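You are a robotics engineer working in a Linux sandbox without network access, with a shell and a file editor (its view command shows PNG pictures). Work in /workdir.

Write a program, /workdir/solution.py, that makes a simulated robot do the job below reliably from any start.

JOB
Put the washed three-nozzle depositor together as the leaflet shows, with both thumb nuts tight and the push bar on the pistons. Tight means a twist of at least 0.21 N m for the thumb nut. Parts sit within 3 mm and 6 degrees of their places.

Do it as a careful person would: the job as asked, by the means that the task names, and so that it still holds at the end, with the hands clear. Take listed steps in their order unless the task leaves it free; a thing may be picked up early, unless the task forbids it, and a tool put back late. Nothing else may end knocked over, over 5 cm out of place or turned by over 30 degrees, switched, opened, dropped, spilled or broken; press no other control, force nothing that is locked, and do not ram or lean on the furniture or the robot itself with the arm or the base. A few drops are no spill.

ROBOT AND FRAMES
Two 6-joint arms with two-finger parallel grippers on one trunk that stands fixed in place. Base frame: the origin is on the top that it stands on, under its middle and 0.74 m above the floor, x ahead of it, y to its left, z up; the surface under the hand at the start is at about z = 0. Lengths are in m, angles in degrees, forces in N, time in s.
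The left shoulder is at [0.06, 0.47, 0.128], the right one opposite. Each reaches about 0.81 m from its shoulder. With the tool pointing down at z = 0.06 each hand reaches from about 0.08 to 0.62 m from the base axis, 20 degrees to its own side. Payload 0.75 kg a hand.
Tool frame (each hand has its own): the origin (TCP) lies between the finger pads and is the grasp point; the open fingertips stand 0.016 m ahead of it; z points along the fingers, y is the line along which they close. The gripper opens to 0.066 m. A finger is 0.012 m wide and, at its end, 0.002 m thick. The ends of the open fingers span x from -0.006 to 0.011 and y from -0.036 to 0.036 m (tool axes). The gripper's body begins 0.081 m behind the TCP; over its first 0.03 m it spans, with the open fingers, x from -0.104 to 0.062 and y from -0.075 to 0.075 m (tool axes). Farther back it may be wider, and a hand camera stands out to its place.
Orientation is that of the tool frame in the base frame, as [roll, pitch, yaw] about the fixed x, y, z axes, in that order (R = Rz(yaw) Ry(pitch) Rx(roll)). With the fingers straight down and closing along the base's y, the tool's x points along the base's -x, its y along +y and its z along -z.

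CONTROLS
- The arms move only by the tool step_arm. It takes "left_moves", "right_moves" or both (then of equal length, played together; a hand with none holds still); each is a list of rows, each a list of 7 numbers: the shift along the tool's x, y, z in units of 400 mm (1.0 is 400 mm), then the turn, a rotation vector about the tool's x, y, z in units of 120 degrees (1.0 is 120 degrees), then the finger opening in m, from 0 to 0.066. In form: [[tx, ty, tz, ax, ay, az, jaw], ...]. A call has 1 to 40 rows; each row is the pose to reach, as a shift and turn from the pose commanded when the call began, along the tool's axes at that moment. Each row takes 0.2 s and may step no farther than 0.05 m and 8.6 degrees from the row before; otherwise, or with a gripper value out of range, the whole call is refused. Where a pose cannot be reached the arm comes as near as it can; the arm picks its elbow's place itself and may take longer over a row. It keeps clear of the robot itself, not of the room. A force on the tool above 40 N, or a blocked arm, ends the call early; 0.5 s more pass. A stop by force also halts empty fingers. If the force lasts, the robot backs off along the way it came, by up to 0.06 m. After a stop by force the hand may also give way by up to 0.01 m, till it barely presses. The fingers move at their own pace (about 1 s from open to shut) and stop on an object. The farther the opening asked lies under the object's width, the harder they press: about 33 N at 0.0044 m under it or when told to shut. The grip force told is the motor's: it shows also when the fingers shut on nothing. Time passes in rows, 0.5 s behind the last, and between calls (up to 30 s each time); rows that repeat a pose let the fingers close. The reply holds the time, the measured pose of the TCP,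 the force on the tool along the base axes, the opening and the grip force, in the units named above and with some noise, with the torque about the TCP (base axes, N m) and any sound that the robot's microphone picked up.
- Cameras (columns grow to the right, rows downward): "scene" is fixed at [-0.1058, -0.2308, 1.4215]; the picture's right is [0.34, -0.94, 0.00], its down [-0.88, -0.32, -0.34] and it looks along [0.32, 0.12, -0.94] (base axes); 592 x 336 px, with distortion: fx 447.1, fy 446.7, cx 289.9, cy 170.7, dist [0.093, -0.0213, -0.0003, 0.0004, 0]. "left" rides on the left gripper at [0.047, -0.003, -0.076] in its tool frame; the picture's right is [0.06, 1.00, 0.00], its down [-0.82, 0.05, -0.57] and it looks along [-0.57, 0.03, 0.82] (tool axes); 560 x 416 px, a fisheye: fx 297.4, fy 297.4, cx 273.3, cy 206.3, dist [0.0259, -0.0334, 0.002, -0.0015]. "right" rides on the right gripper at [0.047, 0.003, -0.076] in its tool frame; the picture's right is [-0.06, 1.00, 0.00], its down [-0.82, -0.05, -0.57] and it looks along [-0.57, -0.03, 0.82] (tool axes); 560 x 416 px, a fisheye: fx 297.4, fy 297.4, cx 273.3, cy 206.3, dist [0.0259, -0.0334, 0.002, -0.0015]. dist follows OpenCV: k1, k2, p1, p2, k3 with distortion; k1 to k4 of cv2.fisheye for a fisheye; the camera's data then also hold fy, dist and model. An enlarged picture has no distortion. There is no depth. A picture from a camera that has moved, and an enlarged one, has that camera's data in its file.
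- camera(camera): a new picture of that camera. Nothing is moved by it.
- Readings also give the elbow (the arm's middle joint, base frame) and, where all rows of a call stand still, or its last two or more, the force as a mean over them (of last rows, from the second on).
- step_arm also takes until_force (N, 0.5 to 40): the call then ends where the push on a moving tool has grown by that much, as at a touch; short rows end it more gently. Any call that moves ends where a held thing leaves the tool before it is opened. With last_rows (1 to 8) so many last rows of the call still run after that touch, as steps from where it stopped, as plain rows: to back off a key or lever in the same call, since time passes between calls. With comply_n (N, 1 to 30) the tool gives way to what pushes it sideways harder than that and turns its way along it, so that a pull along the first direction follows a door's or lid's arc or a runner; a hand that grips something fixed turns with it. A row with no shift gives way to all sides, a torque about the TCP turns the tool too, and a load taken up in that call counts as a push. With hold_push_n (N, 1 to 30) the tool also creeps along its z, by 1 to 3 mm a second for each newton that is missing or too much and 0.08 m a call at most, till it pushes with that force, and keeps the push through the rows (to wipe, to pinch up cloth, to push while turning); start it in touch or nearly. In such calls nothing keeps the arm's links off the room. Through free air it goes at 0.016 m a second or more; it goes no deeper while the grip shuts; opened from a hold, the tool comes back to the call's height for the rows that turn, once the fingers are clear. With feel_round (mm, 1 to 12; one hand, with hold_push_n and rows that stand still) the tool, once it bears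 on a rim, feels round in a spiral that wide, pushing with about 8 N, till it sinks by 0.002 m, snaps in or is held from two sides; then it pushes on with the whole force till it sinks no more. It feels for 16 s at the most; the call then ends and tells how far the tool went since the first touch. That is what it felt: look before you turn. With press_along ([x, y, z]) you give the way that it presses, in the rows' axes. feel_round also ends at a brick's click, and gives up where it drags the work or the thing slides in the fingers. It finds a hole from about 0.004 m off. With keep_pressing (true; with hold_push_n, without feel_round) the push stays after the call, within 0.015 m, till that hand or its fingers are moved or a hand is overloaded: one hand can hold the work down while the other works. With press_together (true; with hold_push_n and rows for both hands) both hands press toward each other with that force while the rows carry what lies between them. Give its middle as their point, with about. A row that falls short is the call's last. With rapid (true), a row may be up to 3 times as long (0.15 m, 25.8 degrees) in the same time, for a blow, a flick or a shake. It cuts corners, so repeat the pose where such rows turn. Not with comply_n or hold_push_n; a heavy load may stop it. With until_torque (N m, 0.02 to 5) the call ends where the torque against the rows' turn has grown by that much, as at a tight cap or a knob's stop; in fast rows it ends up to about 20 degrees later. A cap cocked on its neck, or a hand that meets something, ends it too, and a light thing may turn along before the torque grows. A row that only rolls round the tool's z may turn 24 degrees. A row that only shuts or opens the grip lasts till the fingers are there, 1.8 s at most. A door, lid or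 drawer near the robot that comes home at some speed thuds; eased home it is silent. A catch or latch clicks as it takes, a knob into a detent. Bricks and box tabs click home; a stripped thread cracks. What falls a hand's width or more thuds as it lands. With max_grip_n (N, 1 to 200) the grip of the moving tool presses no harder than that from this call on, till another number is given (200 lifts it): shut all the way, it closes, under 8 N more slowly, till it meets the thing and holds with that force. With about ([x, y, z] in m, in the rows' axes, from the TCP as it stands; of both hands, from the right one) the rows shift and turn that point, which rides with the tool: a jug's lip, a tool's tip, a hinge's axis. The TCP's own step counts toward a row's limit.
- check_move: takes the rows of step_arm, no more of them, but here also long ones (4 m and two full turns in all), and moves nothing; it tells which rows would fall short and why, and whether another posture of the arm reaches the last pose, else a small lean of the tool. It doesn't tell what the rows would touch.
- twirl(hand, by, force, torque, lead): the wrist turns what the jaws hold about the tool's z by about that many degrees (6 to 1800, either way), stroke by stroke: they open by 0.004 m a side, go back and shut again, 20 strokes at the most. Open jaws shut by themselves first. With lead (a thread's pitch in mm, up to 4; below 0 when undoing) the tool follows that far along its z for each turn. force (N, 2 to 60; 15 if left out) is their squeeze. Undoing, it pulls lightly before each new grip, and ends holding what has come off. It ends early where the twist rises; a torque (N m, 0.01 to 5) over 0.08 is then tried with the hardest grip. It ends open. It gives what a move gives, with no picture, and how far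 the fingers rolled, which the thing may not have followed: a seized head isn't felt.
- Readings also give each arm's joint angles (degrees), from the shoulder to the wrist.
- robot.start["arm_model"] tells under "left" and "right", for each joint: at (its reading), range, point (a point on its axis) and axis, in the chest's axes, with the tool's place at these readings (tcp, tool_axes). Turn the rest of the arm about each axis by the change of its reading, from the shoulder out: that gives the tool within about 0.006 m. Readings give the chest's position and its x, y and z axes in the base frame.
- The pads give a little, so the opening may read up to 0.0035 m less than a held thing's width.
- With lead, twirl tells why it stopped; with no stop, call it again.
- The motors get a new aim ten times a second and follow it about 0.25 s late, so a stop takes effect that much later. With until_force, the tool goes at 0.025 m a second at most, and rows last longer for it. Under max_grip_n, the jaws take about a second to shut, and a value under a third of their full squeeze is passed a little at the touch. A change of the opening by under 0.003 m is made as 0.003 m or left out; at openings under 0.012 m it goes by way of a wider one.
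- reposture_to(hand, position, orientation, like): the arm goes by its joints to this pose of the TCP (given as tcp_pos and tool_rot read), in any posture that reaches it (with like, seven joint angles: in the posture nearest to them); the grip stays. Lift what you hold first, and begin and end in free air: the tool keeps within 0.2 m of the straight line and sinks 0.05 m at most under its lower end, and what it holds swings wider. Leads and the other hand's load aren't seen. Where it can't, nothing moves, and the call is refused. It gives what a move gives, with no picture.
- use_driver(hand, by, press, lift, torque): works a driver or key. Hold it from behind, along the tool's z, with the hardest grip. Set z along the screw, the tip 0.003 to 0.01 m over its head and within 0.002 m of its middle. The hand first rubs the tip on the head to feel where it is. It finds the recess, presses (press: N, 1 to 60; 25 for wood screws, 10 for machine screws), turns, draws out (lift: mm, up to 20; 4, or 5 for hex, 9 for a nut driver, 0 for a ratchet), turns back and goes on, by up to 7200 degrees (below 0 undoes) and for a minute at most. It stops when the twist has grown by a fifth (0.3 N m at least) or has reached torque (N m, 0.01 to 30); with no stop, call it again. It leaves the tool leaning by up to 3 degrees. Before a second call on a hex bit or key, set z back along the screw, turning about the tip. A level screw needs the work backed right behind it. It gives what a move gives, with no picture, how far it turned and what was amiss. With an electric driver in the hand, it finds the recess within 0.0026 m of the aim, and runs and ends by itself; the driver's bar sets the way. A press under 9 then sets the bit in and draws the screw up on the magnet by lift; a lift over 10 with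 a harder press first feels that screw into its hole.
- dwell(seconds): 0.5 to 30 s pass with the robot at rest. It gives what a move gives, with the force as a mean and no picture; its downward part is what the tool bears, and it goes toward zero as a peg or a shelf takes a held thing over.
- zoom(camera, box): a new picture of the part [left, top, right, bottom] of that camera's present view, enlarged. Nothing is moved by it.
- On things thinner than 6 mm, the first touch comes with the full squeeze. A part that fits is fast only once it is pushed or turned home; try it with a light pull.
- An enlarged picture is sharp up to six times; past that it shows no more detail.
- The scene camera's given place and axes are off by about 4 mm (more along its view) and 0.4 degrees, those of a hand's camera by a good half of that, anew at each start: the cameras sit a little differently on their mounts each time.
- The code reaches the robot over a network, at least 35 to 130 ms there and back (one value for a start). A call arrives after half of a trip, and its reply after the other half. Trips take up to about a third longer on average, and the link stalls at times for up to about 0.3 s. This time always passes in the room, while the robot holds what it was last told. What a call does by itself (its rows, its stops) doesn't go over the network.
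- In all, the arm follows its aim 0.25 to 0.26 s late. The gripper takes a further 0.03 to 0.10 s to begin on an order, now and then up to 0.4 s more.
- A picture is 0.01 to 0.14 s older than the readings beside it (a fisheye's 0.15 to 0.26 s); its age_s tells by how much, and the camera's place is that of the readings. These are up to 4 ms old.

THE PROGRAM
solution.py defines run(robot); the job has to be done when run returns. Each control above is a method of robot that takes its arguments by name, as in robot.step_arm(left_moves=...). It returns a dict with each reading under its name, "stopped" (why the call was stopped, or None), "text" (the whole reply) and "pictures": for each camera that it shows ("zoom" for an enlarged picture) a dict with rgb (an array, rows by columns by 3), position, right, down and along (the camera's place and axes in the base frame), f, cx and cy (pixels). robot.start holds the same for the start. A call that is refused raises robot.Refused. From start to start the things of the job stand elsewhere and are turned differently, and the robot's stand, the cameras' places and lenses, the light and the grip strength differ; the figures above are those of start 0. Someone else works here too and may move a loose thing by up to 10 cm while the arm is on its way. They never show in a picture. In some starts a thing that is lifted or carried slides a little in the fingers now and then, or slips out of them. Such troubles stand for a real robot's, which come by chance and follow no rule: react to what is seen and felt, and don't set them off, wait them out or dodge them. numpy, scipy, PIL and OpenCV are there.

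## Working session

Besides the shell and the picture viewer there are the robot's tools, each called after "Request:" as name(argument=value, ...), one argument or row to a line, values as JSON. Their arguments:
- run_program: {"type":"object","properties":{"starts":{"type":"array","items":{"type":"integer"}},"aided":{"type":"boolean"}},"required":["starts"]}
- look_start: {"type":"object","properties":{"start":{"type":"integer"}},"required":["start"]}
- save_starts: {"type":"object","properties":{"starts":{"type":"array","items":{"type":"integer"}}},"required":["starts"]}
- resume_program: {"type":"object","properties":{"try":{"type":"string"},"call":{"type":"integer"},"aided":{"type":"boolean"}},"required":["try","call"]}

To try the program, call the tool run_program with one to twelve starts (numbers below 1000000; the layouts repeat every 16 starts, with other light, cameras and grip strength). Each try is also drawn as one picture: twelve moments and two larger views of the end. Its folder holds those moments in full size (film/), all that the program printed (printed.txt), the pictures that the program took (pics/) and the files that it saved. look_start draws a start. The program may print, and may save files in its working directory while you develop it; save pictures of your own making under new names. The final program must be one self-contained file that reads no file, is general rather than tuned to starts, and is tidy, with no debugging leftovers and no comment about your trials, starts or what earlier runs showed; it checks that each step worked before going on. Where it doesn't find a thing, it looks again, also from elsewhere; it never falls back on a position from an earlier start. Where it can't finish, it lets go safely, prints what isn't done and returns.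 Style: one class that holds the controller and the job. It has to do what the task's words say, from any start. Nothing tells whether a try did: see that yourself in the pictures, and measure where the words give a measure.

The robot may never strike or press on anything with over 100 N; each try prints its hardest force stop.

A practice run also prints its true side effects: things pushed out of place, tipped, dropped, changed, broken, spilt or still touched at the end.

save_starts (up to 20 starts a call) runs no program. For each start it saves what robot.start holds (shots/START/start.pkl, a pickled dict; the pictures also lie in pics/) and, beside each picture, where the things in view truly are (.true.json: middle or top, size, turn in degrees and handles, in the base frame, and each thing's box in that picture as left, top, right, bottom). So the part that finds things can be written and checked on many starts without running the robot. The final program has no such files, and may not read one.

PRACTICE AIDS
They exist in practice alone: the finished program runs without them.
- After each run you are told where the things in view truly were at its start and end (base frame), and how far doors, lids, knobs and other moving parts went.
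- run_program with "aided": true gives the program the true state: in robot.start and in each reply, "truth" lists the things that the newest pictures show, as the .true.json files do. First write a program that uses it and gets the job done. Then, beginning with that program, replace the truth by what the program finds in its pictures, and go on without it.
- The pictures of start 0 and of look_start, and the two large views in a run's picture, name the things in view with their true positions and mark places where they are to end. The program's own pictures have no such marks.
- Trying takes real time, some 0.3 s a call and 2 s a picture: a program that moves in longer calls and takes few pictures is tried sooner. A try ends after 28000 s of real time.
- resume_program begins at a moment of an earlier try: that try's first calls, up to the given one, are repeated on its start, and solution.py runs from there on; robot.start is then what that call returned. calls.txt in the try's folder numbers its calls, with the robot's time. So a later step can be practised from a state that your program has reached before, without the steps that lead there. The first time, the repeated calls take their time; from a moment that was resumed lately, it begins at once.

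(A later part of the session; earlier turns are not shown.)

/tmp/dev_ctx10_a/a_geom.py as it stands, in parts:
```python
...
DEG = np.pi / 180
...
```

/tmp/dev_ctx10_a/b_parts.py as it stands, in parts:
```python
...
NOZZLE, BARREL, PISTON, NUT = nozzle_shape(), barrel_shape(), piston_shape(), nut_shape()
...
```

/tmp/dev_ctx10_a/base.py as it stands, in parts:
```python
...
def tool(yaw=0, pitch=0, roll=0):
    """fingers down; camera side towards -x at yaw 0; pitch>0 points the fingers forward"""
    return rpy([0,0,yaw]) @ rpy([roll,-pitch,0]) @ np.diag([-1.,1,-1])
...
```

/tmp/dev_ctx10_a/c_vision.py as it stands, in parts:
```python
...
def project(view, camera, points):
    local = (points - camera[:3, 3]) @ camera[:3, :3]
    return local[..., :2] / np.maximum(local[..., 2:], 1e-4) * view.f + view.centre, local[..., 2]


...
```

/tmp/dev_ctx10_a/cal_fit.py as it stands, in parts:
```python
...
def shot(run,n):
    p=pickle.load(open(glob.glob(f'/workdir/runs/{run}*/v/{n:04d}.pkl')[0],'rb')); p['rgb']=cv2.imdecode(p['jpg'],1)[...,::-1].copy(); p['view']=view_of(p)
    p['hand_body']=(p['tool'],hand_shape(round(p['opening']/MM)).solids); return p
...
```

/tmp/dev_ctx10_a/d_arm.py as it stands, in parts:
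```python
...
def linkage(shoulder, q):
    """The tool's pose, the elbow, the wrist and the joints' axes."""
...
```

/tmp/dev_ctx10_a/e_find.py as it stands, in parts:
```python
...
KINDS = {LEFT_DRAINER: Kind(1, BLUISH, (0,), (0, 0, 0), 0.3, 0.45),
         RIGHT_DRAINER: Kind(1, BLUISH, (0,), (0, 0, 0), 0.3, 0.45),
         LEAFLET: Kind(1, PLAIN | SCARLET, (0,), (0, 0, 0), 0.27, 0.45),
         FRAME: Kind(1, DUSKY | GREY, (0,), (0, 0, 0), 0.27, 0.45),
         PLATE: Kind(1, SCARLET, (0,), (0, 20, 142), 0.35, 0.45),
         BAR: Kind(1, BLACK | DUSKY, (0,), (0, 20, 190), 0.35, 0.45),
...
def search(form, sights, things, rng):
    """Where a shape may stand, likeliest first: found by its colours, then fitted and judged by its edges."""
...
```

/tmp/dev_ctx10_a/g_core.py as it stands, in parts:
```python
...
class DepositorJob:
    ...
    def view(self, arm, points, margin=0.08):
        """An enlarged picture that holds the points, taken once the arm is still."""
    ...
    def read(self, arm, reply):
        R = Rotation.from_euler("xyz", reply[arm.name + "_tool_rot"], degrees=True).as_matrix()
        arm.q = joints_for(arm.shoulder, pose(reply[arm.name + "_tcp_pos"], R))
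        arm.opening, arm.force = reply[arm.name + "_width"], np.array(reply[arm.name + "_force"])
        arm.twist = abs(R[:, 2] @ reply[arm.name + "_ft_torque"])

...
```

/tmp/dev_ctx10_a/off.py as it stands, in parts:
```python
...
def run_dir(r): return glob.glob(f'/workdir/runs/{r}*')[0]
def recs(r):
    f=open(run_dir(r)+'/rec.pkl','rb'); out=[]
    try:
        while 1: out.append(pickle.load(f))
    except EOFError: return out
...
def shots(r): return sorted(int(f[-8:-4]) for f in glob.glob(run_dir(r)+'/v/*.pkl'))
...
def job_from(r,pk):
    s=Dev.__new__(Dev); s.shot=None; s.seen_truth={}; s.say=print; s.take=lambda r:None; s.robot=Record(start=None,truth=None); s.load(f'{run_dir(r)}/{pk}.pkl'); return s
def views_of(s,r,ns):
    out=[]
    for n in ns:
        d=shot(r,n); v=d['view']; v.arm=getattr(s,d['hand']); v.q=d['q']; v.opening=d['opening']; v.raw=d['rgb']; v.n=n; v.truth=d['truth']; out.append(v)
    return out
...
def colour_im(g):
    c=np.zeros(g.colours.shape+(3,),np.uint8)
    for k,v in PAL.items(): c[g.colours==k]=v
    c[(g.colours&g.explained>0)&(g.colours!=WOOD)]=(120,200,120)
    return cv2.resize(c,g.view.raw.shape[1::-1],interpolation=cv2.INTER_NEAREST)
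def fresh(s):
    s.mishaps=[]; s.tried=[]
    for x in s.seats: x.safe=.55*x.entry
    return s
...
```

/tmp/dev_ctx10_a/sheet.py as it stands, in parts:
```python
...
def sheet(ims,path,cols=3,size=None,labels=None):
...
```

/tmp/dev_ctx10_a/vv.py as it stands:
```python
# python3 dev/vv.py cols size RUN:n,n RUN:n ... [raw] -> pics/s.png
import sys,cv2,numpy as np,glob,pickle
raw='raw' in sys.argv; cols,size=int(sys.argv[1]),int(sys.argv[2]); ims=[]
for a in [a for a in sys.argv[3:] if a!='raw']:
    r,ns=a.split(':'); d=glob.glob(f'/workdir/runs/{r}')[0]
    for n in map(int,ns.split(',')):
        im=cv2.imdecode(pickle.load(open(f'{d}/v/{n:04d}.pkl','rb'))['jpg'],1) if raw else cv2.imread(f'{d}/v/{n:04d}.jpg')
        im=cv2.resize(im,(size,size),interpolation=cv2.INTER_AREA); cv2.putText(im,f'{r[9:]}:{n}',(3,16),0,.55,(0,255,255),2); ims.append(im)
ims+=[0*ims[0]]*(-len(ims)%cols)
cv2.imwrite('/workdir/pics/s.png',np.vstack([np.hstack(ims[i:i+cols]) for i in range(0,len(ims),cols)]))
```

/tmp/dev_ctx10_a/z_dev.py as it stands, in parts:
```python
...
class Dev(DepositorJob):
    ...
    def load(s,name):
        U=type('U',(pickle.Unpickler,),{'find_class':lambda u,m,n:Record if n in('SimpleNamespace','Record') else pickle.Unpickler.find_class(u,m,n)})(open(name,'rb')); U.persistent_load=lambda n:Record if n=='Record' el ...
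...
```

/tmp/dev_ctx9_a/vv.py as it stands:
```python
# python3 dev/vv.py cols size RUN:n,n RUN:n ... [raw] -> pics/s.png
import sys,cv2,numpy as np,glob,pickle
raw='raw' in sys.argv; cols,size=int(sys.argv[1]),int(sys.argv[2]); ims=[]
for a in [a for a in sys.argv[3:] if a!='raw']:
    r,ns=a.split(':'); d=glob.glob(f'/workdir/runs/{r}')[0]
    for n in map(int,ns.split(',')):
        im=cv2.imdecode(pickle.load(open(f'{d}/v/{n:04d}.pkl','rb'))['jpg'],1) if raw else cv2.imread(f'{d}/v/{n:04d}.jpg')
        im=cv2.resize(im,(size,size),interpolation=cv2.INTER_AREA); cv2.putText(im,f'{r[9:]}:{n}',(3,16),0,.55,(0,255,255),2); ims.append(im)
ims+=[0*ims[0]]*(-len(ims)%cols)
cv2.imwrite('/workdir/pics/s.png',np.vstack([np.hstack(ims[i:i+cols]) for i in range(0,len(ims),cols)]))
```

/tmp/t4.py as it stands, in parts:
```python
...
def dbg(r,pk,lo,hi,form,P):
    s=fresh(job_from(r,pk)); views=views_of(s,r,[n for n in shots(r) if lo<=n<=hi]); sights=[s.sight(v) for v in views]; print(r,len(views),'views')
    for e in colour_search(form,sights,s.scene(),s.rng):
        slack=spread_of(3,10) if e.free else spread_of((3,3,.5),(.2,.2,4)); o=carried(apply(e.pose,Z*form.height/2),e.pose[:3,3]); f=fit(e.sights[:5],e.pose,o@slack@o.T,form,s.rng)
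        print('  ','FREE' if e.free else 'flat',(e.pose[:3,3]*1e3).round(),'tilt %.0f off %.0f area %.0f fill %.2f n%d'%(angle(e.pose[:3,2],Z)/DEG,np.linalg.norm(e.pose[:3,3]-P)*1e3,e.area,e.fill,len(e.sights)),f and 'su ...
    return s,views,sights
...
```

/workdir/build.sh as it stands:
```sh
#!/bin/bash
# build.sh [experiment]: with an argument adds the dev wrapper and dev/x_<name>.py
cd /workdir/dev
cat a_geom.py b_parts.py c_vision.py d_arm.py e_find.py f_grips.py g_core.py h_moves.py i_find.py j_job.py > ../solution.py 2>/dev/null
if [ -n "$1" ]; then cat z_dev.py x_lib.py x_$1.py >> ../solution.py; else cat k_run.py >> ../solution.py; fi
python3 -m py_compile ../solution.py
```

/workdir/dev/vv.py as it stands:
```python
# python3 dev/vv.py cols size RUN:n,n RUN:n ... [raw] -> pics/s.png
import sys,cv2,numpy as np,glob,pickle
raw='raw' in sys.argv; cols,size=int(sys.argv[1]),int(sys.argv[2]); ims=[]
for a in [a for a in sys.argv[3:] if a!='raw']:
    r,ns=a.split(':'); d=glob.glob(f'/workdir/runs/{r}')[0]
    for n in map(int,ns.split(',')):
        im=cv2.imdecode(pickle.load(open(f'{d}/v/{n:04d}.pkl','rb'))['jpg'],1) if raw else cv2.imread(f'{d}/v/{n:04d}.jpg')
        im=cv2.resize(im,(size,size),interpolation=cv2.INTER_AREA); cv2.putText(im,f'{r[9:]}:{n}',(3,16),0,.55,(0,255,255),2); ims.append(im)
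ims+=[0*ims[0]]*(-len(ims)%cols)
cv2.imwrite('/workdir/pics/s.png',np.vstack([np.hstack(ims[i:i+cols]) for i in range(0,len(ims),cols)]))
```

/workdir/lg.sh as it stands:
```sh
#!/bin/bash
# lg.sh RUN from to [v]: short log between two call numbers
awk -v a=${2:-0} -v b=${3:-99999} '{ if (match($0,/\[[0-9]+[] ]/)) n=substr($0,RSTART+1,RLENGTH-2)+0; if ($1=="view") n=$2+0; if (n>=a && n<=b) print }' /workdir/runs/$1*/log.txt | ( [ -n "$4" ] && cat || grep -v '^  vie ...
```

```bash
cd /workdir && ./build.sh all && cat > /tmp/a1.py <<'E'
exec(open('/workdir/dev/off.py').read())
sh=np.array([.06,.47,.128])
for r,ns in (('037_start57',(957,959,961,1061,1087)),('037_start50',(581,582,583,586)),('037_start53',(552,665))):
    for x in recs(r):
        if x['n'] in ns:
            L=linkage(sh,x['q']); A=linkage(sh,x['aim']); print(r[-2:],x['n'],x['arm'],'q',np.round(x['q']/DEG),'tcp',np.round(L.tool[:3,3]*1e3),'z',L.tool[:3,2],'x',L.tool[:3,0],'wrist',np.round(L.wrist*1e3),'elbow',np.round(L.elbow*1e3))
E
python3 /tmp/a1.py; grep -E "^ *\[(1061|1087|552|665)\]" runs/037_start5[37]/log.txt | cut -c1-330; sed -n '958,959p' runs/037_start57/calls.txt | cut -c1-200
```

```text
57 959 left q [-100.    6.   83.   16.   97.   21.] tcp [ 49.  96. 231.] z [ 0.28  0.06 -0.96] x [0.47 0.86 0.19] wrist [ -8.  84. 423.] elbow [ 44. 380. 420.]
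57 961 left q [-100.    6.   83.   16.   97.   21.] tcp [ 49.  96. 231.] z [ 0.28  0.06 -0.96] x [0.47 0.86 0.19] wrist [ -8.  84. 423.] elbow [ 44. 380. 420.]
57 1061 left q [-100.    6.   83.   16.   96.   21.] tcp [ 50.  94. 230.] z [ 0.28  0.06 -0.96] x [0.47 0.86 0.19] wrist [ -6.  82. 422.] elbow [ 44. 378. 419.]
57 1087 left q [-44. -37. 110.  -2.  95.   2.] tcp [196. 329. 293.] z [ 0.12 -0.17 -0.98] x [-0.67  0.71 -0.2 ] wrist [171. 362. 489.] elbow [-35. 562. 404.]
50 581 left q [-110.   10.  130.   67.   17.   83.] tcp [-28.  66.  24.] z [ 0.08 -0.59 -0.8 ] x [ 0.24 -0.77  0.59] wrist [-44. 184. 184.] elbow [ 22. 366. 413.]
50 582 left q [-110.   10.  130.   67.   17.   84.] tcp [-28.  66.  24.] z [ 0.08 -0.59 -0.8 ] x [ 0.24 -0.77  0.59] wrist [-44. 184. 185.] elbow [ 22. 366. 413.]
50 583 left q [-110.   10.  130.   67.   18.   83.] tcp [-28.  65.  24.] z [ 0.08 -0.59 -0.8 ] x [ 0.25 -0.77  0.59] wrist [-44. 183. 185.] elbow [ 22. 366. 413.]
50 586 left q [-110.   10.  130.   67.   18.   83.] tcp [-28.  65.  24.] z [ 0.08 -0.59 -0.8 ] x [ 0.25 -0.77  0.59] wrist [-44. 183. 185.] elbow [ 22. 366. 413.]
53 552 left q [-38. -39. 111.  -3.  95.   2.] tcp [201. 347. 294.] z [ 0.14 -0.17 -0.98] x [-0.74  0.63 -0.21] wrist [174. 380. 489.] elbow [-51. 557. 400.]
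53 665 left q [-38. -39. 111.  -3.  95.   1.] tcp [202. 347. 293.] z [ 0.13 -0.17 -0.98] x [-0.75  0.62 -0.21] wrist [175. 380. 488.] elbow [-50. 557. 400.]
runs/037_start53/log.txt:  [552] step_arm: the left upper arm leant on something, up to 25 N | stops so far: 1 | stopped in row 9 (left hand): the arm was blocked; the commanded pose is now the measured one
runs/037_start53/log.txt:  [665] step_arm: the left upper arm leant on something, up to 30 N | stops so far: 2 | stopped in row 9 (left hand): the arm was blocked (upper arm on something outside); the commanded pose is now the measured one
runs/037_start57/log.txt:  [1061] step_arm: left hand out of reach, approached as far as the arm can: row 20 (row 20: the arm would meet the robot's body; short by 0.018 m and 8.0 degrees)
runs/037_start57/log.txt:  [1087] step_arm: the left upper arm leant on something, up to 21 N | stops so far: 1 | stopped in row 10 (left hand): the arm was blocked; the commanded pose is now the measured one
958 1647.0 s zoom
959 1651.7 s step_arm
```

```bash
cd /workdir && W=230 ./lg.sh 037_start55 560 660 v | grep -v "saved" | awk '!/^ view/ || /thumb/' | cut -c1-230 | tail -32
```

```text
 found piston [ 413 -152 74] tilt 0 sup 0.56 fill 0.52 | off 8 tilt 0
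 found piston [ 360 -378 74] tilt 0 sup 0.52 fill 0.63 | off 8 tilt 0
 found leaflet [608 -10 133] tilt 0 sup 0.77 fill 0.85 | off 5 tilt 0
 found piston [ 413 -152 74] tilt 0 sup 0.59 fill 0.66 | off 7 tilt 0
 found piston [ 359 -377 74] tilt 0 sup 0.57 fill 0.62 | off 7 tilt 0
 found piston [ 442 -318 74] tilt 0 sup 0.55 fill 0.60 | off 8 tilt 0
 found push bar [ 351 -261 30] tilt 173 sup 0.55 fill 0.80 | off 8 tilt 0
 found leaflet [608 -9 133] tilt 0 sup 0.69 fill 0.82 | off 5 tilt 0
 found piston [ 359 -377 74] tilt 0 sup 0.60 fill 0.63 | off 8 tilt 0
 found piston [ 413 -152 74] tilt 0 sup 0.62 fill 0.60 | off 8 tilt 0
 found piston [ 442 -319 74] tilt 0 sup 0.57 fill 0.60 | off 9 tilt 0
 found push bar [ 351 -261 27] tilt 2 sup 0.60 fill 0.84 | off 8 tilt 0
 found leaflet [610 -14 133] tilt 0 sup 0.62 fill 0.74 | off 9 tilt 0
 found piston [ 443 -320 74] tilt 0 sup 0.55 fill 0.61 | off 10 tilt 0
 found piston [ 414 -152 74] tilt 0 sup 0.55 fill 0.45 | off 8 tilt 0
 found piston [ 360 -378 74] tilt 0 sup 0.46 fill 0.77 | off 9 tilt 0
 found push bar [ 351 -263 35] tilt 135 sup 0.56 fill 0.84 | off 12 tilt 0
 found leaflet [609 -9 133] tilt 0 sup 0.66 fill 0.80 | off 6 tilt 0
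 found piston [ 359 -378 74] tilt 0 sup 0.56 fill 0.67 | off 8 tilt 0
 found piston [ 442 -319 74] tilt 0 sup 0.56 fill 0.57 | off 9 tilt 0
 found piston [ 413 -152 74] tilt 0 sup 0.54 fill 0.55 | off 8 tilt 0
 found push bar [ 351 -262 27] tilt 4 sup 0.59 fill 0.85 | off 9 tilt 0
 found leaflet [610 -9 133] tilt 0 sup 0.75 fill 0.81 | off 7 tilt 0
 found piston [ 360 -377 74] tilt 0 sup 0.60 fill 0.64 | off 8 tilt 0
 found push bar [ 352 -262 27] tilt 1 sup 0.64 fill 0.86 | off 9 tilt 0
 found piston [ 414 -152 74] tilt 0 sup 0.57 fill 0.53 | off 8 tilt 0
 found piston [ 443 -319 74] tilt 0 sup 0.55 fill 0.63 | off 9 tilt 0
 found leaflet [610 -12 133] tilt 0 sup 0.75 fill 0.79 | off 7 tilt 0
 found piston [ 443 -319 74] tilt 0 sup 0.59 fill 0.64 | off 9 tilt 0
 found push bar [ 351 -262 27] tilt 1 sup 0.64 fill 0.88 | off 9 tilt 0
 found piston [ 360 -378 74] tilt 0 sup 0.53 fill 0.67 | off 9 tilt 0
 found piston [ 414 -152 74] tilt 0 sup 0.56 fill 0.53 | off 8 tilt 0
```

```bash
cd /workdir && sed -i 's|match($0,/\\\[\[0-9\]+\[\] \]/)) n=substr($0,RSTART+1,RLENGTH-2)+0|match($0,/^ *\\[[0-9]+[] ]/)) {m=substr($0,RSTART,RLENGTH); gsub(/[^0-9]/,"",m); n=m+0}|; s|n=m+0}; if|n=m+0} if|' lg.sh && cat lg.sh | tail -1 | cut -c1-200 && W=230 ./lg.sh 037_start55 570 655 v | grep -v "saved" | awk '!/^ (view|found)/ || /thumb/' | cut -c1-230 | tail -32
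```

```text
awk -v a=${2:-0} -v b=${3:-99999} '{ if (match($0,/^ *\[[0-9]+[] ]/)) {m=substr($0,RSTART,RLENGTH); gsub(/[^0-9]/,"",m); n=m+0} if ($1=="view") n=$2+0; if (n>=a && n<=b) print }' /workdir/runs/$1*/log
[571 t903] picked True 0.0265
 view 575 left f466 piston d:0.81(1.7,0.2) frame:0.61(2.0,0.4) clamp pl:0.65(2.2,0.8) thumb nu:0.50(1.1,1.1)
 view 578 left f471 piston d:0.80(0.1,0.0) frame:0.73(0.5,0.1) clamp pl:0.83(0.9,0.1) thumb nu:0.53(0.2,0.8)
(1.1 0.5 20.6|4) (1.1 0.6 17.4|4) (0.1 0.8 12.9|4) (0.3 0.9 9.4|3) (0.6 0.3 7.6|5) (0.6 0.4 7.6|8) (0.6 0.5 7.6|10) (0.6 0.7 7.6|11) [589 t923] lowered 7.6 elbow 65
[593 t927] SEAT True thumb nut est [158.64 -40.22 165.72] tilt 0.2 yaw -151.9 T[0.151, -0.037, 0.166] tilt 0 yaw -9.0
 view 593 left f477 piston d:0.74(0.4,0.0) frame:0.61(0.9,0.1) clamp pl:0.83(0.6,0.2) thumb nu:0.73(0.5,0.3)
[605 t953] SETBACK Setback('a thumb nut is out of reach')
[606 t955] SURVEY [342.04 189.31 0.99]
 found thumb nut [297 189 8] tilt 0 sup 0.62 fill 0.64 | off 8 tilt 11
[618 t978] surveyed; missing []
[618 t978] PICK thumb nut left tilt 0 z 11 cost 0.65 from [296.65 189.38 -0.02] 0 to [338.95 55.7 150.26] 
[621 t982] picked False 0.0455
[621 t982] PICK thumb nut left tilt 0 z 11 cost 0.51 from [296.45 191.57 2.12] 11 to [339.05 55.71 150.26] 
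 view 621 left f616 barrel d:0.65(1.3,0.2) thumb nu:0.78(0.1,0.2)
 view 624 left f641 barrel d:0.75(0.8,0.1) thumb nu:0.66(0.1,0.3)
[628 t992] picked True 0.0286
 view 632 left f468 piston d:0.68(2.9,0.2) frame:0.68(1.1,0.2) clamp pl:0.70(0.3,0.1) thumb nu:0.69(0.2,0.7)
 view 636 left f467 piston d:0.63(0.2,0.0) frame:0.67(0.2,0.1) clamp pl:0.59(0.3,0.1) thumb nu:0.67(0.1,0.3)
(1.8 0.4 21.0|5) (1.9 0.4 20.9|8) (1.8 0.3 20.9|10) (1.8 0.2 20.9|11) [641 t1008] lowered 20.9 elbow 57
 [642] step_arm: the left tool went since the first touch: [0.001, -0.0031, -0.0072] | stopped in row 3 (left hand): it sank and bears again, or is held from two sides
 view 646 left f529 piston d:0.68(0.7,0.1) frame:0.74(0.2,0.1) clamp pl:0.75(0.4,0.1) thumb nu:0.23(0.0,0.0)
 view 650 right f943 barrel d:0.70(4.2,0.7) frame:0.70(0.5,0.3) clamp pl:0.76(1.1,0.2) thumb nu:0.23(0.0,0.0)
[653 t1031] SEAT False thumb nut est [339.75 54.79 166.26] tilt 0.2 yaw -152.0 T[0.331, 0.054, 0.175] tilt 31 yaw -118.0
[653 t1031] SETBACK Setback("the thumb nut doesn't show in its place")
 view 653 right f782 barrel d:0.65(3.5,0.4) frame:0.63(0.6,0.0) clamp pl:0.77(1.6,0.1) thumb nu:0.27(0.0,0.0)
[654 t1034] SURVEY [340.03 54.93 150.27]
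```

```bash
cd /workdir && python3 dev/vv.py 4 330 037_start55:636,646,650,653 raw
```

```text
(no output)
```

View /workdir/pics/s.png

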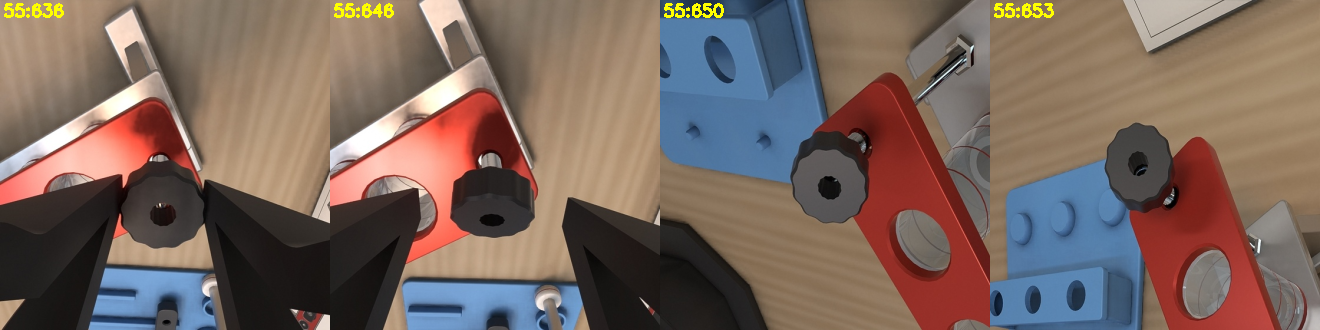

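```bash
cd /workdir && cat /tmp/t4.py | head -30; grep -h -A1 -E "first touch" runs/03[1-7]*/log.txt | grep -E "first touch" | grep -o "\[[-0-9.]*, [-0-9.]*, [-0-9.]*\]" | awk -F'[][,]' '{printf "%d ", -$4*1000+.5}' | tr ' ' '\n' | sort -n | uniq -c | awk '{printf "%s:%s ",$2,$1/2}'; echo; grep -E "SURVEY|surveyed|found nozzle|SETBACK" runs/037_start51/log.txt | sed 's/ r[0-9]* c[0-9]*\]/]/' | cut -c1-100 | sed -n '14,40p'
```

```text
exec(open('/workdir/dev/off.py').read())
def dbg(r,pk,lo,hi,form,P):
    s=fresh(job_from(r,pk)); views=views_of(s,r,[n for n in shots(r) if lo<=n<=hi]); sights=[s.sight(v) for v in views]; print(r,len(views),'views')
    for e in colour_search(form,sights,s.scene(),s.rng):
        slack=spread_of(3,10) if e.free else spread_of((3,3,.5),(.2,.2,4)); o=carried(apply(e.pose,Z*form.height/2),e.pose[:3,3]); f=fit(e.sights[:5],e.pose,o@slack@o.T,form,s.rng)
        print('  ','FREE' if e.free else 'flat',(e.pose[:3,3]*1e3).round(),'tilt %.0f off %.0f area %.0f fill %.2f n%d'%(angle(e.pose[:3,2],Z)/DEG,np.linalg.norm(e.pose[:3,3]-P)*1e3,e.area,e.fill,len(e.sights)),f and 'sup %.2f cnt %d off %.0f'%(f.support,f.count,np.linalg.norm(f.pose[:3,3]-P)*1e3))
    return s,views,sights
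if __name__=='__main__':
  P=np.array([.327,.247,.008])
  dbg('032_start47','sb474',388,400,NUT,P)
  s,views,sights=dbg('032_start47','sb474',388,474,NUT,P)
  sheet([im for g in sights if g.view.n in (390,396,403) for im in (g.view.raw,colour_im(g))],4,300)
0:1.5 1:0.5 2:1 3:3 4:0.5 6:1 7:7 8:2 9:1 13:2 14:5 15:4 16:1 29:1 38:1 46:1 65:1 66:1 74:0.5 
[264 t405] SURVEY [226.12 107.35 165.93]
[352 t580] surveyed; missing ['nozzle']
[352 t580] SETBACK Setback('a nozzle is missing')
[353 t582] SURVEY [226.12 107.35 165.93]
[443 t756] surveyed; missing ['nozzle']
[443 t756] SETBACK Setback('a nozzle is missing')
[444 t759] SURVEY [226.12 107.35 165.93]
  found nozzle [339 222  28] tilt 146 sup 0.51 fill 0.27 | off 145 tilt 180
[455 t778] surveyed; missing []
[455 t778] SETBACK Setback('a nozzle is out of reach')
[456 t782] SURVEY [347.11 231.37  46.29]
[543 t940] surveyed; missing ['nozzle']
[543 t940] SETBACK Setback('a nozzle is missing')
[544 t943] SURVEY [347.11 231.37  46.29]
[634 t1148] surveyed; missing ['nozzle']
[634 t1148] SETBACK Setback('a nozzle is missing')
[635 t1150] SURVEY [347.11 231.37  46.29]
[723 t1315] surveyed; missing ['nozzle']
[723 t1315] SETBACK Setback('a nozzle is missing')
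[724 t1318] SURVEY [347.11 231.37  46.29]
[812 t1495] surveyed; missing ['nozzle']
[812 t1495] SETBACK Setback('a nozzle is missing')
```

```bash
cd /workdir && cp /tmp/t4.py dev/dbg.py && sed -i '/^if __name__/,$d' dev/dbg.py && cat > /tmp/a2.py <<'E'
exec(open('/workdir/dev/dbg.py').read())
KINDS[NOZZLE]=KINDS[NOZZLE]._replace(tilts=(0,72,180))
s,views,sights=dbg('037_start51','sb352',264,276,NOZZLE,np.array([.308,.081,.044]))
ims=[im for g in sights[:2] for im in (g.view.raw,colour_im(g))]
s,views,sights=dbg('037_start57','sb859',765,859,NUT,np.array([.056,.15,.01]))
P=np.array([.056,.15,.01])
for g in sights:
    uv=project(g.view,g.camera,P[None])[0][0]
    if (uv>0).all() and (uv<560).all(): print(g.view.n,uv.round()); ims+=[g.view.raw,colour_im(g)]
sheet(ims[:8],4,300)
E
python3 /tmp/a2.py
```

```text
037_start51 3 views
   flat [247. 303.  18.] tilt 0 off 231 area 670 fill 0.16 n1 sup 0.29 cnt 57 off 234
   flat [ 247. -140.   52.] tilt 180 off 229 area 500 fill 0.19 n1 sup 0.26 cnt 23 off 228
   flat [334. 220.  52.] tilt 180 off 141 area 407 fill 0.15 n1 None
   flat [251. 293.  52.] tilt 180 off 220 area 392 fill 0.05 n1 sup 0.32 cnt 15 off 217
   flat [ 240. -169.   13.] tilt 72 off 260 area 329 fill 0.14 n1 sup 0.31 cnt 50 off 260
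   FREE [317. 240.  39.] tilt 126 off 160 area 512 fill 0.30 n1 None
   FREE [322. 243.  32.] tilt 118 off 163 area 504 fill 0.29 n1 None
   FREE [313. 231.  49.] tilt 140 off 150 area 491 fill 0.22 n1 None
   FREE [ 254. -152.   58.] tilt 159 off 239 area 482 fill 0.22 n1 sup 0.31 cnt 29 off 244
037_start57 22 views
   flat [184. 439.   0.] tilt 0 off 316 area 5298 fill 0.87 n1 sup 0.77 cnt 79 off 316
   flat [226. 150.   0.] tilt 0 off 171 area 1874 fill 0.52 n4 sup 0.38 cnt 308 off 170
   flat [ 158. -504.    0.] tilt 0 off 662 area 540 fill 0.32 n2 sup 0.25 cnt 60 off 665
   flat [ 162. -438.    0.] tilt 0 off 597 area 384 fill 0.13 n2 sup 0.15 cnt 62 off 594
   flat [185. 445.   5.] tilt 38 off 322 area 4713 fill 0.79 n1 sup 0.35 cnt 96 off 321
   flat [226. 159.   5.] tilt 38 off 170 area 4414 fill 0.56 n4 sup 0.21 cnt 386 off 171
   flat [221. 145.   5.] tilt 38 off 165 area 4409 fill 0.58 n4 sup 0.21 cnt 385 off 166
   flat [190. 436.   5.] tilt 38 off 316 area 4298 fill 0.79 n1 sup 0.35 cnt 100 off 315
   FREE [235. 148.  18.] tilt 73 off 179 area 8672 fill 0.68 n4 sup 0.20 cnt 386 off 178
   FREE [232. 145.  16.] tilt 66 off 176 area 8518 fill 0.69 n4 sup 0.23 cnt 381 off 178
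   FREE [214. 150.  24.] tilt 116 off 159 area 7964 fill 0.66 n4 sup 0.20 cnt 573 off 161
   FREE [215. 158.  28.] tilt 113 off 161 area 7280 fill 0.62 n4 sup 0.21 cnt 585 off 162
768 [512. 152.]
782 [272. 559.]
788 [327. 125.]
843 [202. 473.]
847 [204. 464.]
859 [202. 480.]
```

View /workdir/pics/s.png

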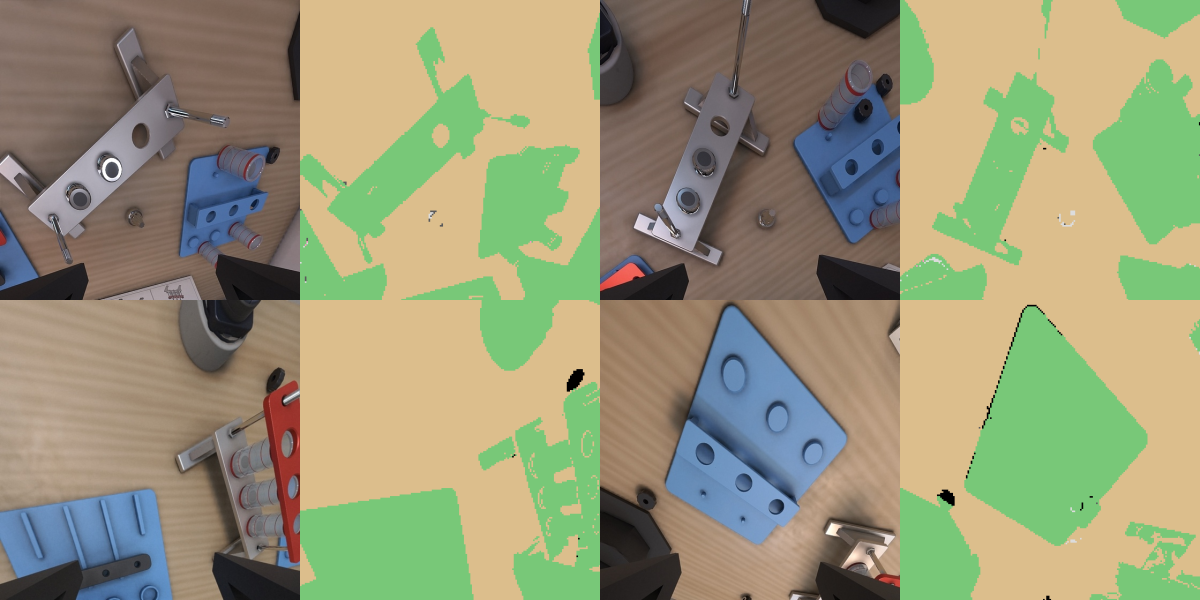

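```bash
cd /workdir && cat > /tmp/a3.py <<'E'
exec(open('/workdir/dev/dbg.py').read())
for n in (768,788,843): print(n,[(t['centre'],t['tilt']) for t in shot('037_start57',n)['truth'] if 'nut' in t['name']])
# all loose places of parts after drops in run 037
for st in range(50,58):
    r=f'037_start{st}'; L=open(run_dir(r)+'/log.txt').read().split('\n'); ns=shots(r); out=[]
    for l in L:
        if ' DROP ' in l:
            n=int(l[1:].split()[0]); name=l.split('DROP ')[1].split(' [')[0]
            def truth(k): return {(tuple(t['centre']),t['tilt']) for m in k for t in pickle.load(open(f'{run_dir(r)}/v/{m:04d}.pkl','rb'))['truth'] or [] if name in t['name'] and 'drainer' not in t['name']}
            before=truth([m for m in ns if m<n]); after=truth([m for m in ns if m>n][:8])
            new={(tuple(np.round(np.array(c)*1e3,-1).astype(int).tolist()),round(t,-1)) for c,t in after if min([np.linalg.norm(np.subtract(c,b)) for b,_ in before])>.006 and c[2]<.19}
            out.append(f'{n} {name} {sorted(new,key=lambda a:a[0][2])[:1]}')
    print(st,'; '.join(out))
E
python3 /tmp/a3.py
```

```text
768 [([0.189, 0.434, 0.009], 0), ([0.056, 0.15, 0.014], 90)]
788 [([0.189, 0.434, 0.009], 0), ([0.056, 0.15, 0.014], 90)]
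843 [([0.156, -0.006, 0.193], 2), ([0.056, 0.15, 0.014], 90)]
50 179 barrel [((440, 260, 50), 0)]; 234 barrel [((450, -90, 20), 90)]; 287 barrel [((490, -40, 40), 180)]; 383 thumb nut [((40, 340, 10), 180)]; 411 thumb nut [((40, 340, 10), 180)]; 518 thumb nut [((-10, 60, 10), 0)]
51 148 nozzle [((310, 80, 20), 180)]; 172 nozzle [((310, 80, 20), 180)]
52 107 nozzle [((430, 130, 10), 70)]; 264 barrel [((480, -40, 20), 90)]; 289 barrel [((480, -40, 20), 90)]; 437 thumb nut [((200, 50, 10), 40)]
53 112 nozzle [((270, 70, 10), 70)]; 169 nozzle [((310, 300, 20), 70)]; 232 nozzle [((180, 30, 70), 70)]
54 240 barrel [((200, 50, 20), 90)]; 338 clamp plate [((270, -190, 20), 0)]; 361 clamp plate [((290, -60, 80), 40)]; 387 clamp plate [((290, -70, 80), 40)]; 415 clamp plate [((320, -60, 40), 20)]; 441 clamp plate [((320, -60, 40), 20)]
55 155 nozzle [((30, 280, 10), 70)]; 180 nozzle [((30, 280, 10), 70)]; 244 nozzle [((170, 220, 10), 70)]; 315 nozzle [((470, 20, 10), 70)]; 340 nozzle [((480, 10, 10), 70)]; 364 nozzle [((490, 190, 10), 70)]
56 151 nozzle [((410, 130, 10), 70)]; 236 nozzle [((300, 160, 10), 70)]; 262 nozzle [((160, 280, 10), 70)]; 287 nozzle [((150, 240, 10), 70)]; 314 nozzle [((150, 230, 10), 70)]; 339 nozzle [((150, 230, 10), 70)]
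57 138 nozzle [((370, 170, 10), 70)]; 163 nozzle [((370, -10, 10), 70)]; 363 thumb nut [((60, 150, 10), 90)]; 715 thumb nut [((190, 430, 10), 0)]
```

```bash
cd /workdir && W=200 ./lg.sh 037_start52 438 520 | grep -v saved | awk '!/found/ || /thumb/' | head -24; ls runs/037_start53/*.pkl | xargs -n1 basename | tr '\n' ' '; W=200 ./lg.sh 037_start53 233 440 | grep -v saved | awk '!/found/ || /nozzle/' | grep -v SURVEY | head -30
```

```text
[438 t664] SETBACK Setback('the thumb nut slipped in the hand')
[441 t669] SURVEY [207.39 9.69 184.78]
 found thumb nut [197 64 9] tilt 38 sup 0.52 fill 0.73 | off 5 tilt 38
[452 t686] surveyed; missing []
[463 t708] SETBACK Setback('a thumb nut is out of reach')
[464 t710] SURVEY [191.99 63.82 2.41]
 found thumb nut [200 51 12] tilt 38 sup 0.46 fill 0.78 | off 4 tilt 37
[475 t734] surveyed; missing []
[485 t758] SETBACK Setback('a thumb nut is out of reach')
[486 t761] SURVEY [195.42 49.63 5.1 ]
rec.pkl sb113.pkl sb170.pkl sb233.pkl sb337.pkl sb427.pkl sb439.pkl sb527.pkl sb640.pkl step1.pkl step2.pkl step3.pkl step4.pkl [233 t429] SETBACK Setback('the nozzle slipped in the hand')
 found nozzle [313 295 20] tilt 72 sup 0.69 fill 0.58 | off 2 tilt 72
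 found nozzle [313 295 20] tilt 72 sup 0.67 fill 0.57 | off 2 tilt 72
[326 t644] surveyed; missing ['nozzle']
[337 t669] SETBACK Setback('a nozzle is out of reach')
 found nozzle [283 234 25] tilt 113 sup 0.77 fill 0.45 | off 20 tilt 72
 found nozzle [294 249 20] tilt 72 sup 0.66 fill 0.41 | off 1 tilt 72
 found nozzle [294 249 20] tilt 72 sup 0.70 fill 0.36 | off 1 tilt 72
[427 t859] surveyed; missing ['nozzle']
[427 t859] SETBACK Setback('a nozzle is out of reach')
 found nozzle [294 249 20] tilt 72 sup 0.68 fill 0.42 | off 1 tilt 72
 found nozzle [268 212 32] tilt 161 sup 0.57 fill 0.25 | off 47 tilt 72
[439 t884] surveyed; missing []
[439 t884] SETBACK Setback('a nozzle is out of reach')
```

```bash
cd /workdir && cat > /tmp/a4.py <<'E'
import glob,re
for f in sorted(glob.glob('/workdir/runs/03[1-7]*/log.txt')):
    cur=None; out=[]; ev=''
    for l in open(f):
        if ' PICK ' in l: cur=l.split('PICK ')[1][:9]; ev=''
        if cur!='thumb nut': continue
        if ' lowered ' in l: ev+=' L'+l.split('lowered ')[1].split()[0]
        if 'first touch' in l and 'step_arm' in l: ev+=' F'+str([round(float(x)*1e3,1) for x in re.search(r'touch: \[(.*?)\]',l)[1].split(',')]).replace(' ','')
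        if ' SEAT ' in l or 'SETBACK' in l:
            if 'F' in ev: out.append(ev+(' ok' if 'SEAT True' in l else ' BAD'))
            ev=''
    if out: print(f.split('/')[-2].replace('_start',':'),';'.join(out))
E
python3 /tmp/a4.py
```

```text
031:45  L21.3 F[-0.7,1.3,-13.8] ok
032:32  L21.4 F[1.5,0.6,-13.8] ok; L18.8 F[-2.4,1.7,-15.0] ok
032:38  L20.2 F[0.8,0.1,-12.8] ok
032:42  L20.3 F[-0.6,2.7,-8.3] L23.1 L22.9 F[-1.7,2.4,-9.4] L23.3 L23.3 BAD; L20.3 F[1.3,-3.0,-2.4] ok
032:43  L21.2 F[1.2,2.1,-6.5] BAD
032:44  L20.2 F[0.3,-0.1,-6.7] L6.6 ok
034:33  L21.0 F[-1.3,-1.5,-14.1] ok; L21.4 F[-1.0,-1.2,-15.4] ok
034:46  L21.1 F[-0.2,0.7,-12.9] ok
034:48  L20.7 F[0.7,1.9,-13.9] ok
035:47  L19.4 F[-1.9,-1.8,-15.9] ok
036:33  L22.1 F[1.0,-2.3,-6.5] L7.1 ok
037:55  L20.9 F[1.0,-3.1,-7.2] BAD
037:57  L22.0 F[-2.2,-0.9,-7.0] L23.3 L23.4 L23.6 L23.8 F[-2.2,-0.9,-7.8] BAD
```

```bash
cd /workdir && cat > /tmp/a5.py <<'E'
import glob,re,numpy as np
ok=[];bad=[]
for f in sorted(glob.glob('/workdir/runs/03[1-7]*/log.txt')):
    cur=None
    for l in open(f):
        if ' PICK ' in l: cur=l.split('PICK ')[1][:9] if 'TABLE' not in l else None; first=True
        if cur!='thumb nut' or ' lowered ' not in l or not first: continue
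        first=False
        P=np.array([[float(x) for x in m] for m in re.findall(r'\((\S+) (\S+) (\S+)\|',l)])
        if not len(P): continue
        p=P[np.abs(P[:,2]-20).argmin()]
        (ok if P[-1,2]<11 else bad).append((round(float(np.hypot(*p[:2])),1),int(l.split('elbow ')[1])))
print('ok',len(ok),sorted(ok)); print('stuck',len(bad),sorted(bad))
E
python3 /tmp/a5.py
```

```text
ok 36 [(0.1, 78), (0.2, 71), (0.2, 72), (0.2, 84), (0.2, 98), (0.3, 77), (0.3, 79), (0.4, 57), (0.4, 59), (0.4, 61), (0.4, 61), (0.4, 63), (0.4, 71), (0.4, 89), (0.5, 63), (0.5, 66), (0.5, 95), (0.6, 56), (0.6, 65), (0.6, 76), (0.6, 77), (0.6, 93), (0.7, 61), (0.7, 62), (0.7, 65), (0.7, 73), (0.7, 89), (0.8, 62), (0.8, 66), (0.8, 76), (0.9, 87), (1.0, 68), (1.1, 71), (1.2, 65), (1.2, 94), (1.8, 62)]
stuck 17 [(0.2, 54), (0.3, 60), (0.4, 73), (0.5, 50), (0.7, 90), (1.0, 62), (1.0, 90), (1.1, 59), (1.1, 83), (1.2, 64), (1.3, 66), (1.4, 63), (1.4, 72), (1.4, 76), (1.4, 83), (1.9, 57), (2.0, 63)]
```

```bash
cd /workdir && sed -n 1,62p dev/c_vision.py | grep -vE '^\s*$' | cut -c1-170 && cat > /tmp/a6.py <<'E'
exec(open('/workdir/dev/dbg.py').read())
ims=[]
for r,pk,lo,hi in (('037_start51','sb352',264,276),('037_start53','sb337',234,246)):
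    s=fresh(job_from(r,pk)); views=views_of(s,r,[n for n in shots(r) if lo<=n<=hi])
    for v in views[:2]:
        g=np.log(v.rgb[...,1]+6); k=np.ones((5,5),np.uint8)
        c=(cv2.morphologyEx(g,cv2.MORPH_CLOSE,np.ones((9,9),np.uint8))-cv2.morphologyEx(g,cv2.MORPH_OPEN,np.ones((9,9),np.uint8)))
        ims+=[v.raw,np.dstack([(c*400).clip(0,255).astype(np.uint8)]*3)]; print(np.median(c))
sheet(ims,4,330)
E
python3 /tmp/a6.py
```

```text
# ---------------------------------------------------------------- pictures
INKS = np.array([[0, 0, 0], [0.7, -1.4, 0.7], [-0.6, 0, 0.6], [-1 / 3, -1 / 3, -1 / 3], [0.1, -1.1, 0.1]], np.float32)
def view_of(picture):
    """An enlarged (pinhole) picture, brought to a common brightness."""
    rgb = picture["rgb"].astype(np.float32)
    rgb *= 170 / np.clip(np.percentile(rgb[::4, ::4].mean(axis=2), 85), 90, 230)
    return Record(rgb=cv2.GaussianBlur(rgb, (0, 0), 0.8), f=picture["f"], fields={},
                  centre=np.array([picture["cx"], picture["cy"]]) - 0.5, size=np.array(rgb.shape[1::-1]))
def project(view, camera, points):
    local = (points - camera[:3, 3]) @ camera[:3, :3]
    return local[..., :2] / np.maximum(local[..., 2:], 1e-4) * view.f + view.centre, local[..., 2]
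def rays(view, camera, pixels):
    pixels = np.asarray(pixels, float)
    return unit(np.concatenate([(pixels - view.centre) / view.f, np.ones_like(pixels[..., :1])], -1)) @ camera[:3, :3].T
def blocked(eye, points, bodies):
    """Which points are hidden from the eye by the solids of these (pose, solids) pairs."""
    hidden = np.zeros(len(points), bool)
    for T, solids in bodies:
        start = (eye - T[:3, 3]) @ T[:3, :3]
        span = (points - eye) @ T[:3, :3]
        length = np.linalg.norm(span, axis=1)
        way = span / length[:, None]
        for part in solids:
            to_centre = part.centre - start
            near = np.flatnonzero(~hidden & (to_centre @ to_centre - (way @ to_centre).clip(0) ** 2 < part.radius ** 2))
            if not len(near):
                continue
            rate = way[near] @ part.planes[:, :3].T
            rate[np.abs(rate) < 1e-9] = 1e-9
            at = -(part.planes[:, :3] @ start + part.planes[:, 3] + 0.3 * MM) / rate
            enter = np.where(rate < 0, at, 0).max(axis=1)
            leave = np.minimum(np.where(rate > 0, at, 9).min(axis=1), length[near] - 2 * MM)
            hit = enter < leave
            for x, y, radius in part.holes:
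                hit &= np.maximum(*(np.linalg.norm(start[:2] + way[near, :2] * t[:, None] - (x, y), axis=1)
                                    for t in (enter, leave))) > radius + 0.3 * MM
            hidden[near[hit]] = True
    return hidden
def visible_edges(view, camera, T, edges, bodies, pitch=5.0, most=420):
    """The rows of an edge table that show in the view, thinned out, and a weight for each."""
    sight = unit((camera[:3, 3] - T[:3, 3]) @ T[:3, :3] - edges[:, :3])
    f1, f2 = (sight * edges[:, 6:9]).sum(axis=1), (sight * edges[:, 9:12]).sum(axis=1)
    shows = edges[:, 16].astype(int)
    index = np.flatnonzero((f1 * f2 < 0) & (shows & OUTLINE > 0) | (np.minimum(f1, f2) > 0.1) & (shows & CREASE > 0))
    points = apply(T, edges[index, :3])
    at, depth = project(view, camera, points)
    keep = (depth > 0.01) & (at > 3).all(axis=1) & (at < view.size - 4).all(axis=1)
    keep[keep] = ~blocked(camera[:3, 3], points[keep], bodies)
    index, at = index[keep], at[keep]
    length = np.linalg.norm(project(view, camera, apply(T, edges[index, :3] + edges[index, 3:6]))[0] - at, axis=1)
0.016124725
0.023098469
0.0121741295
0.011209011
```

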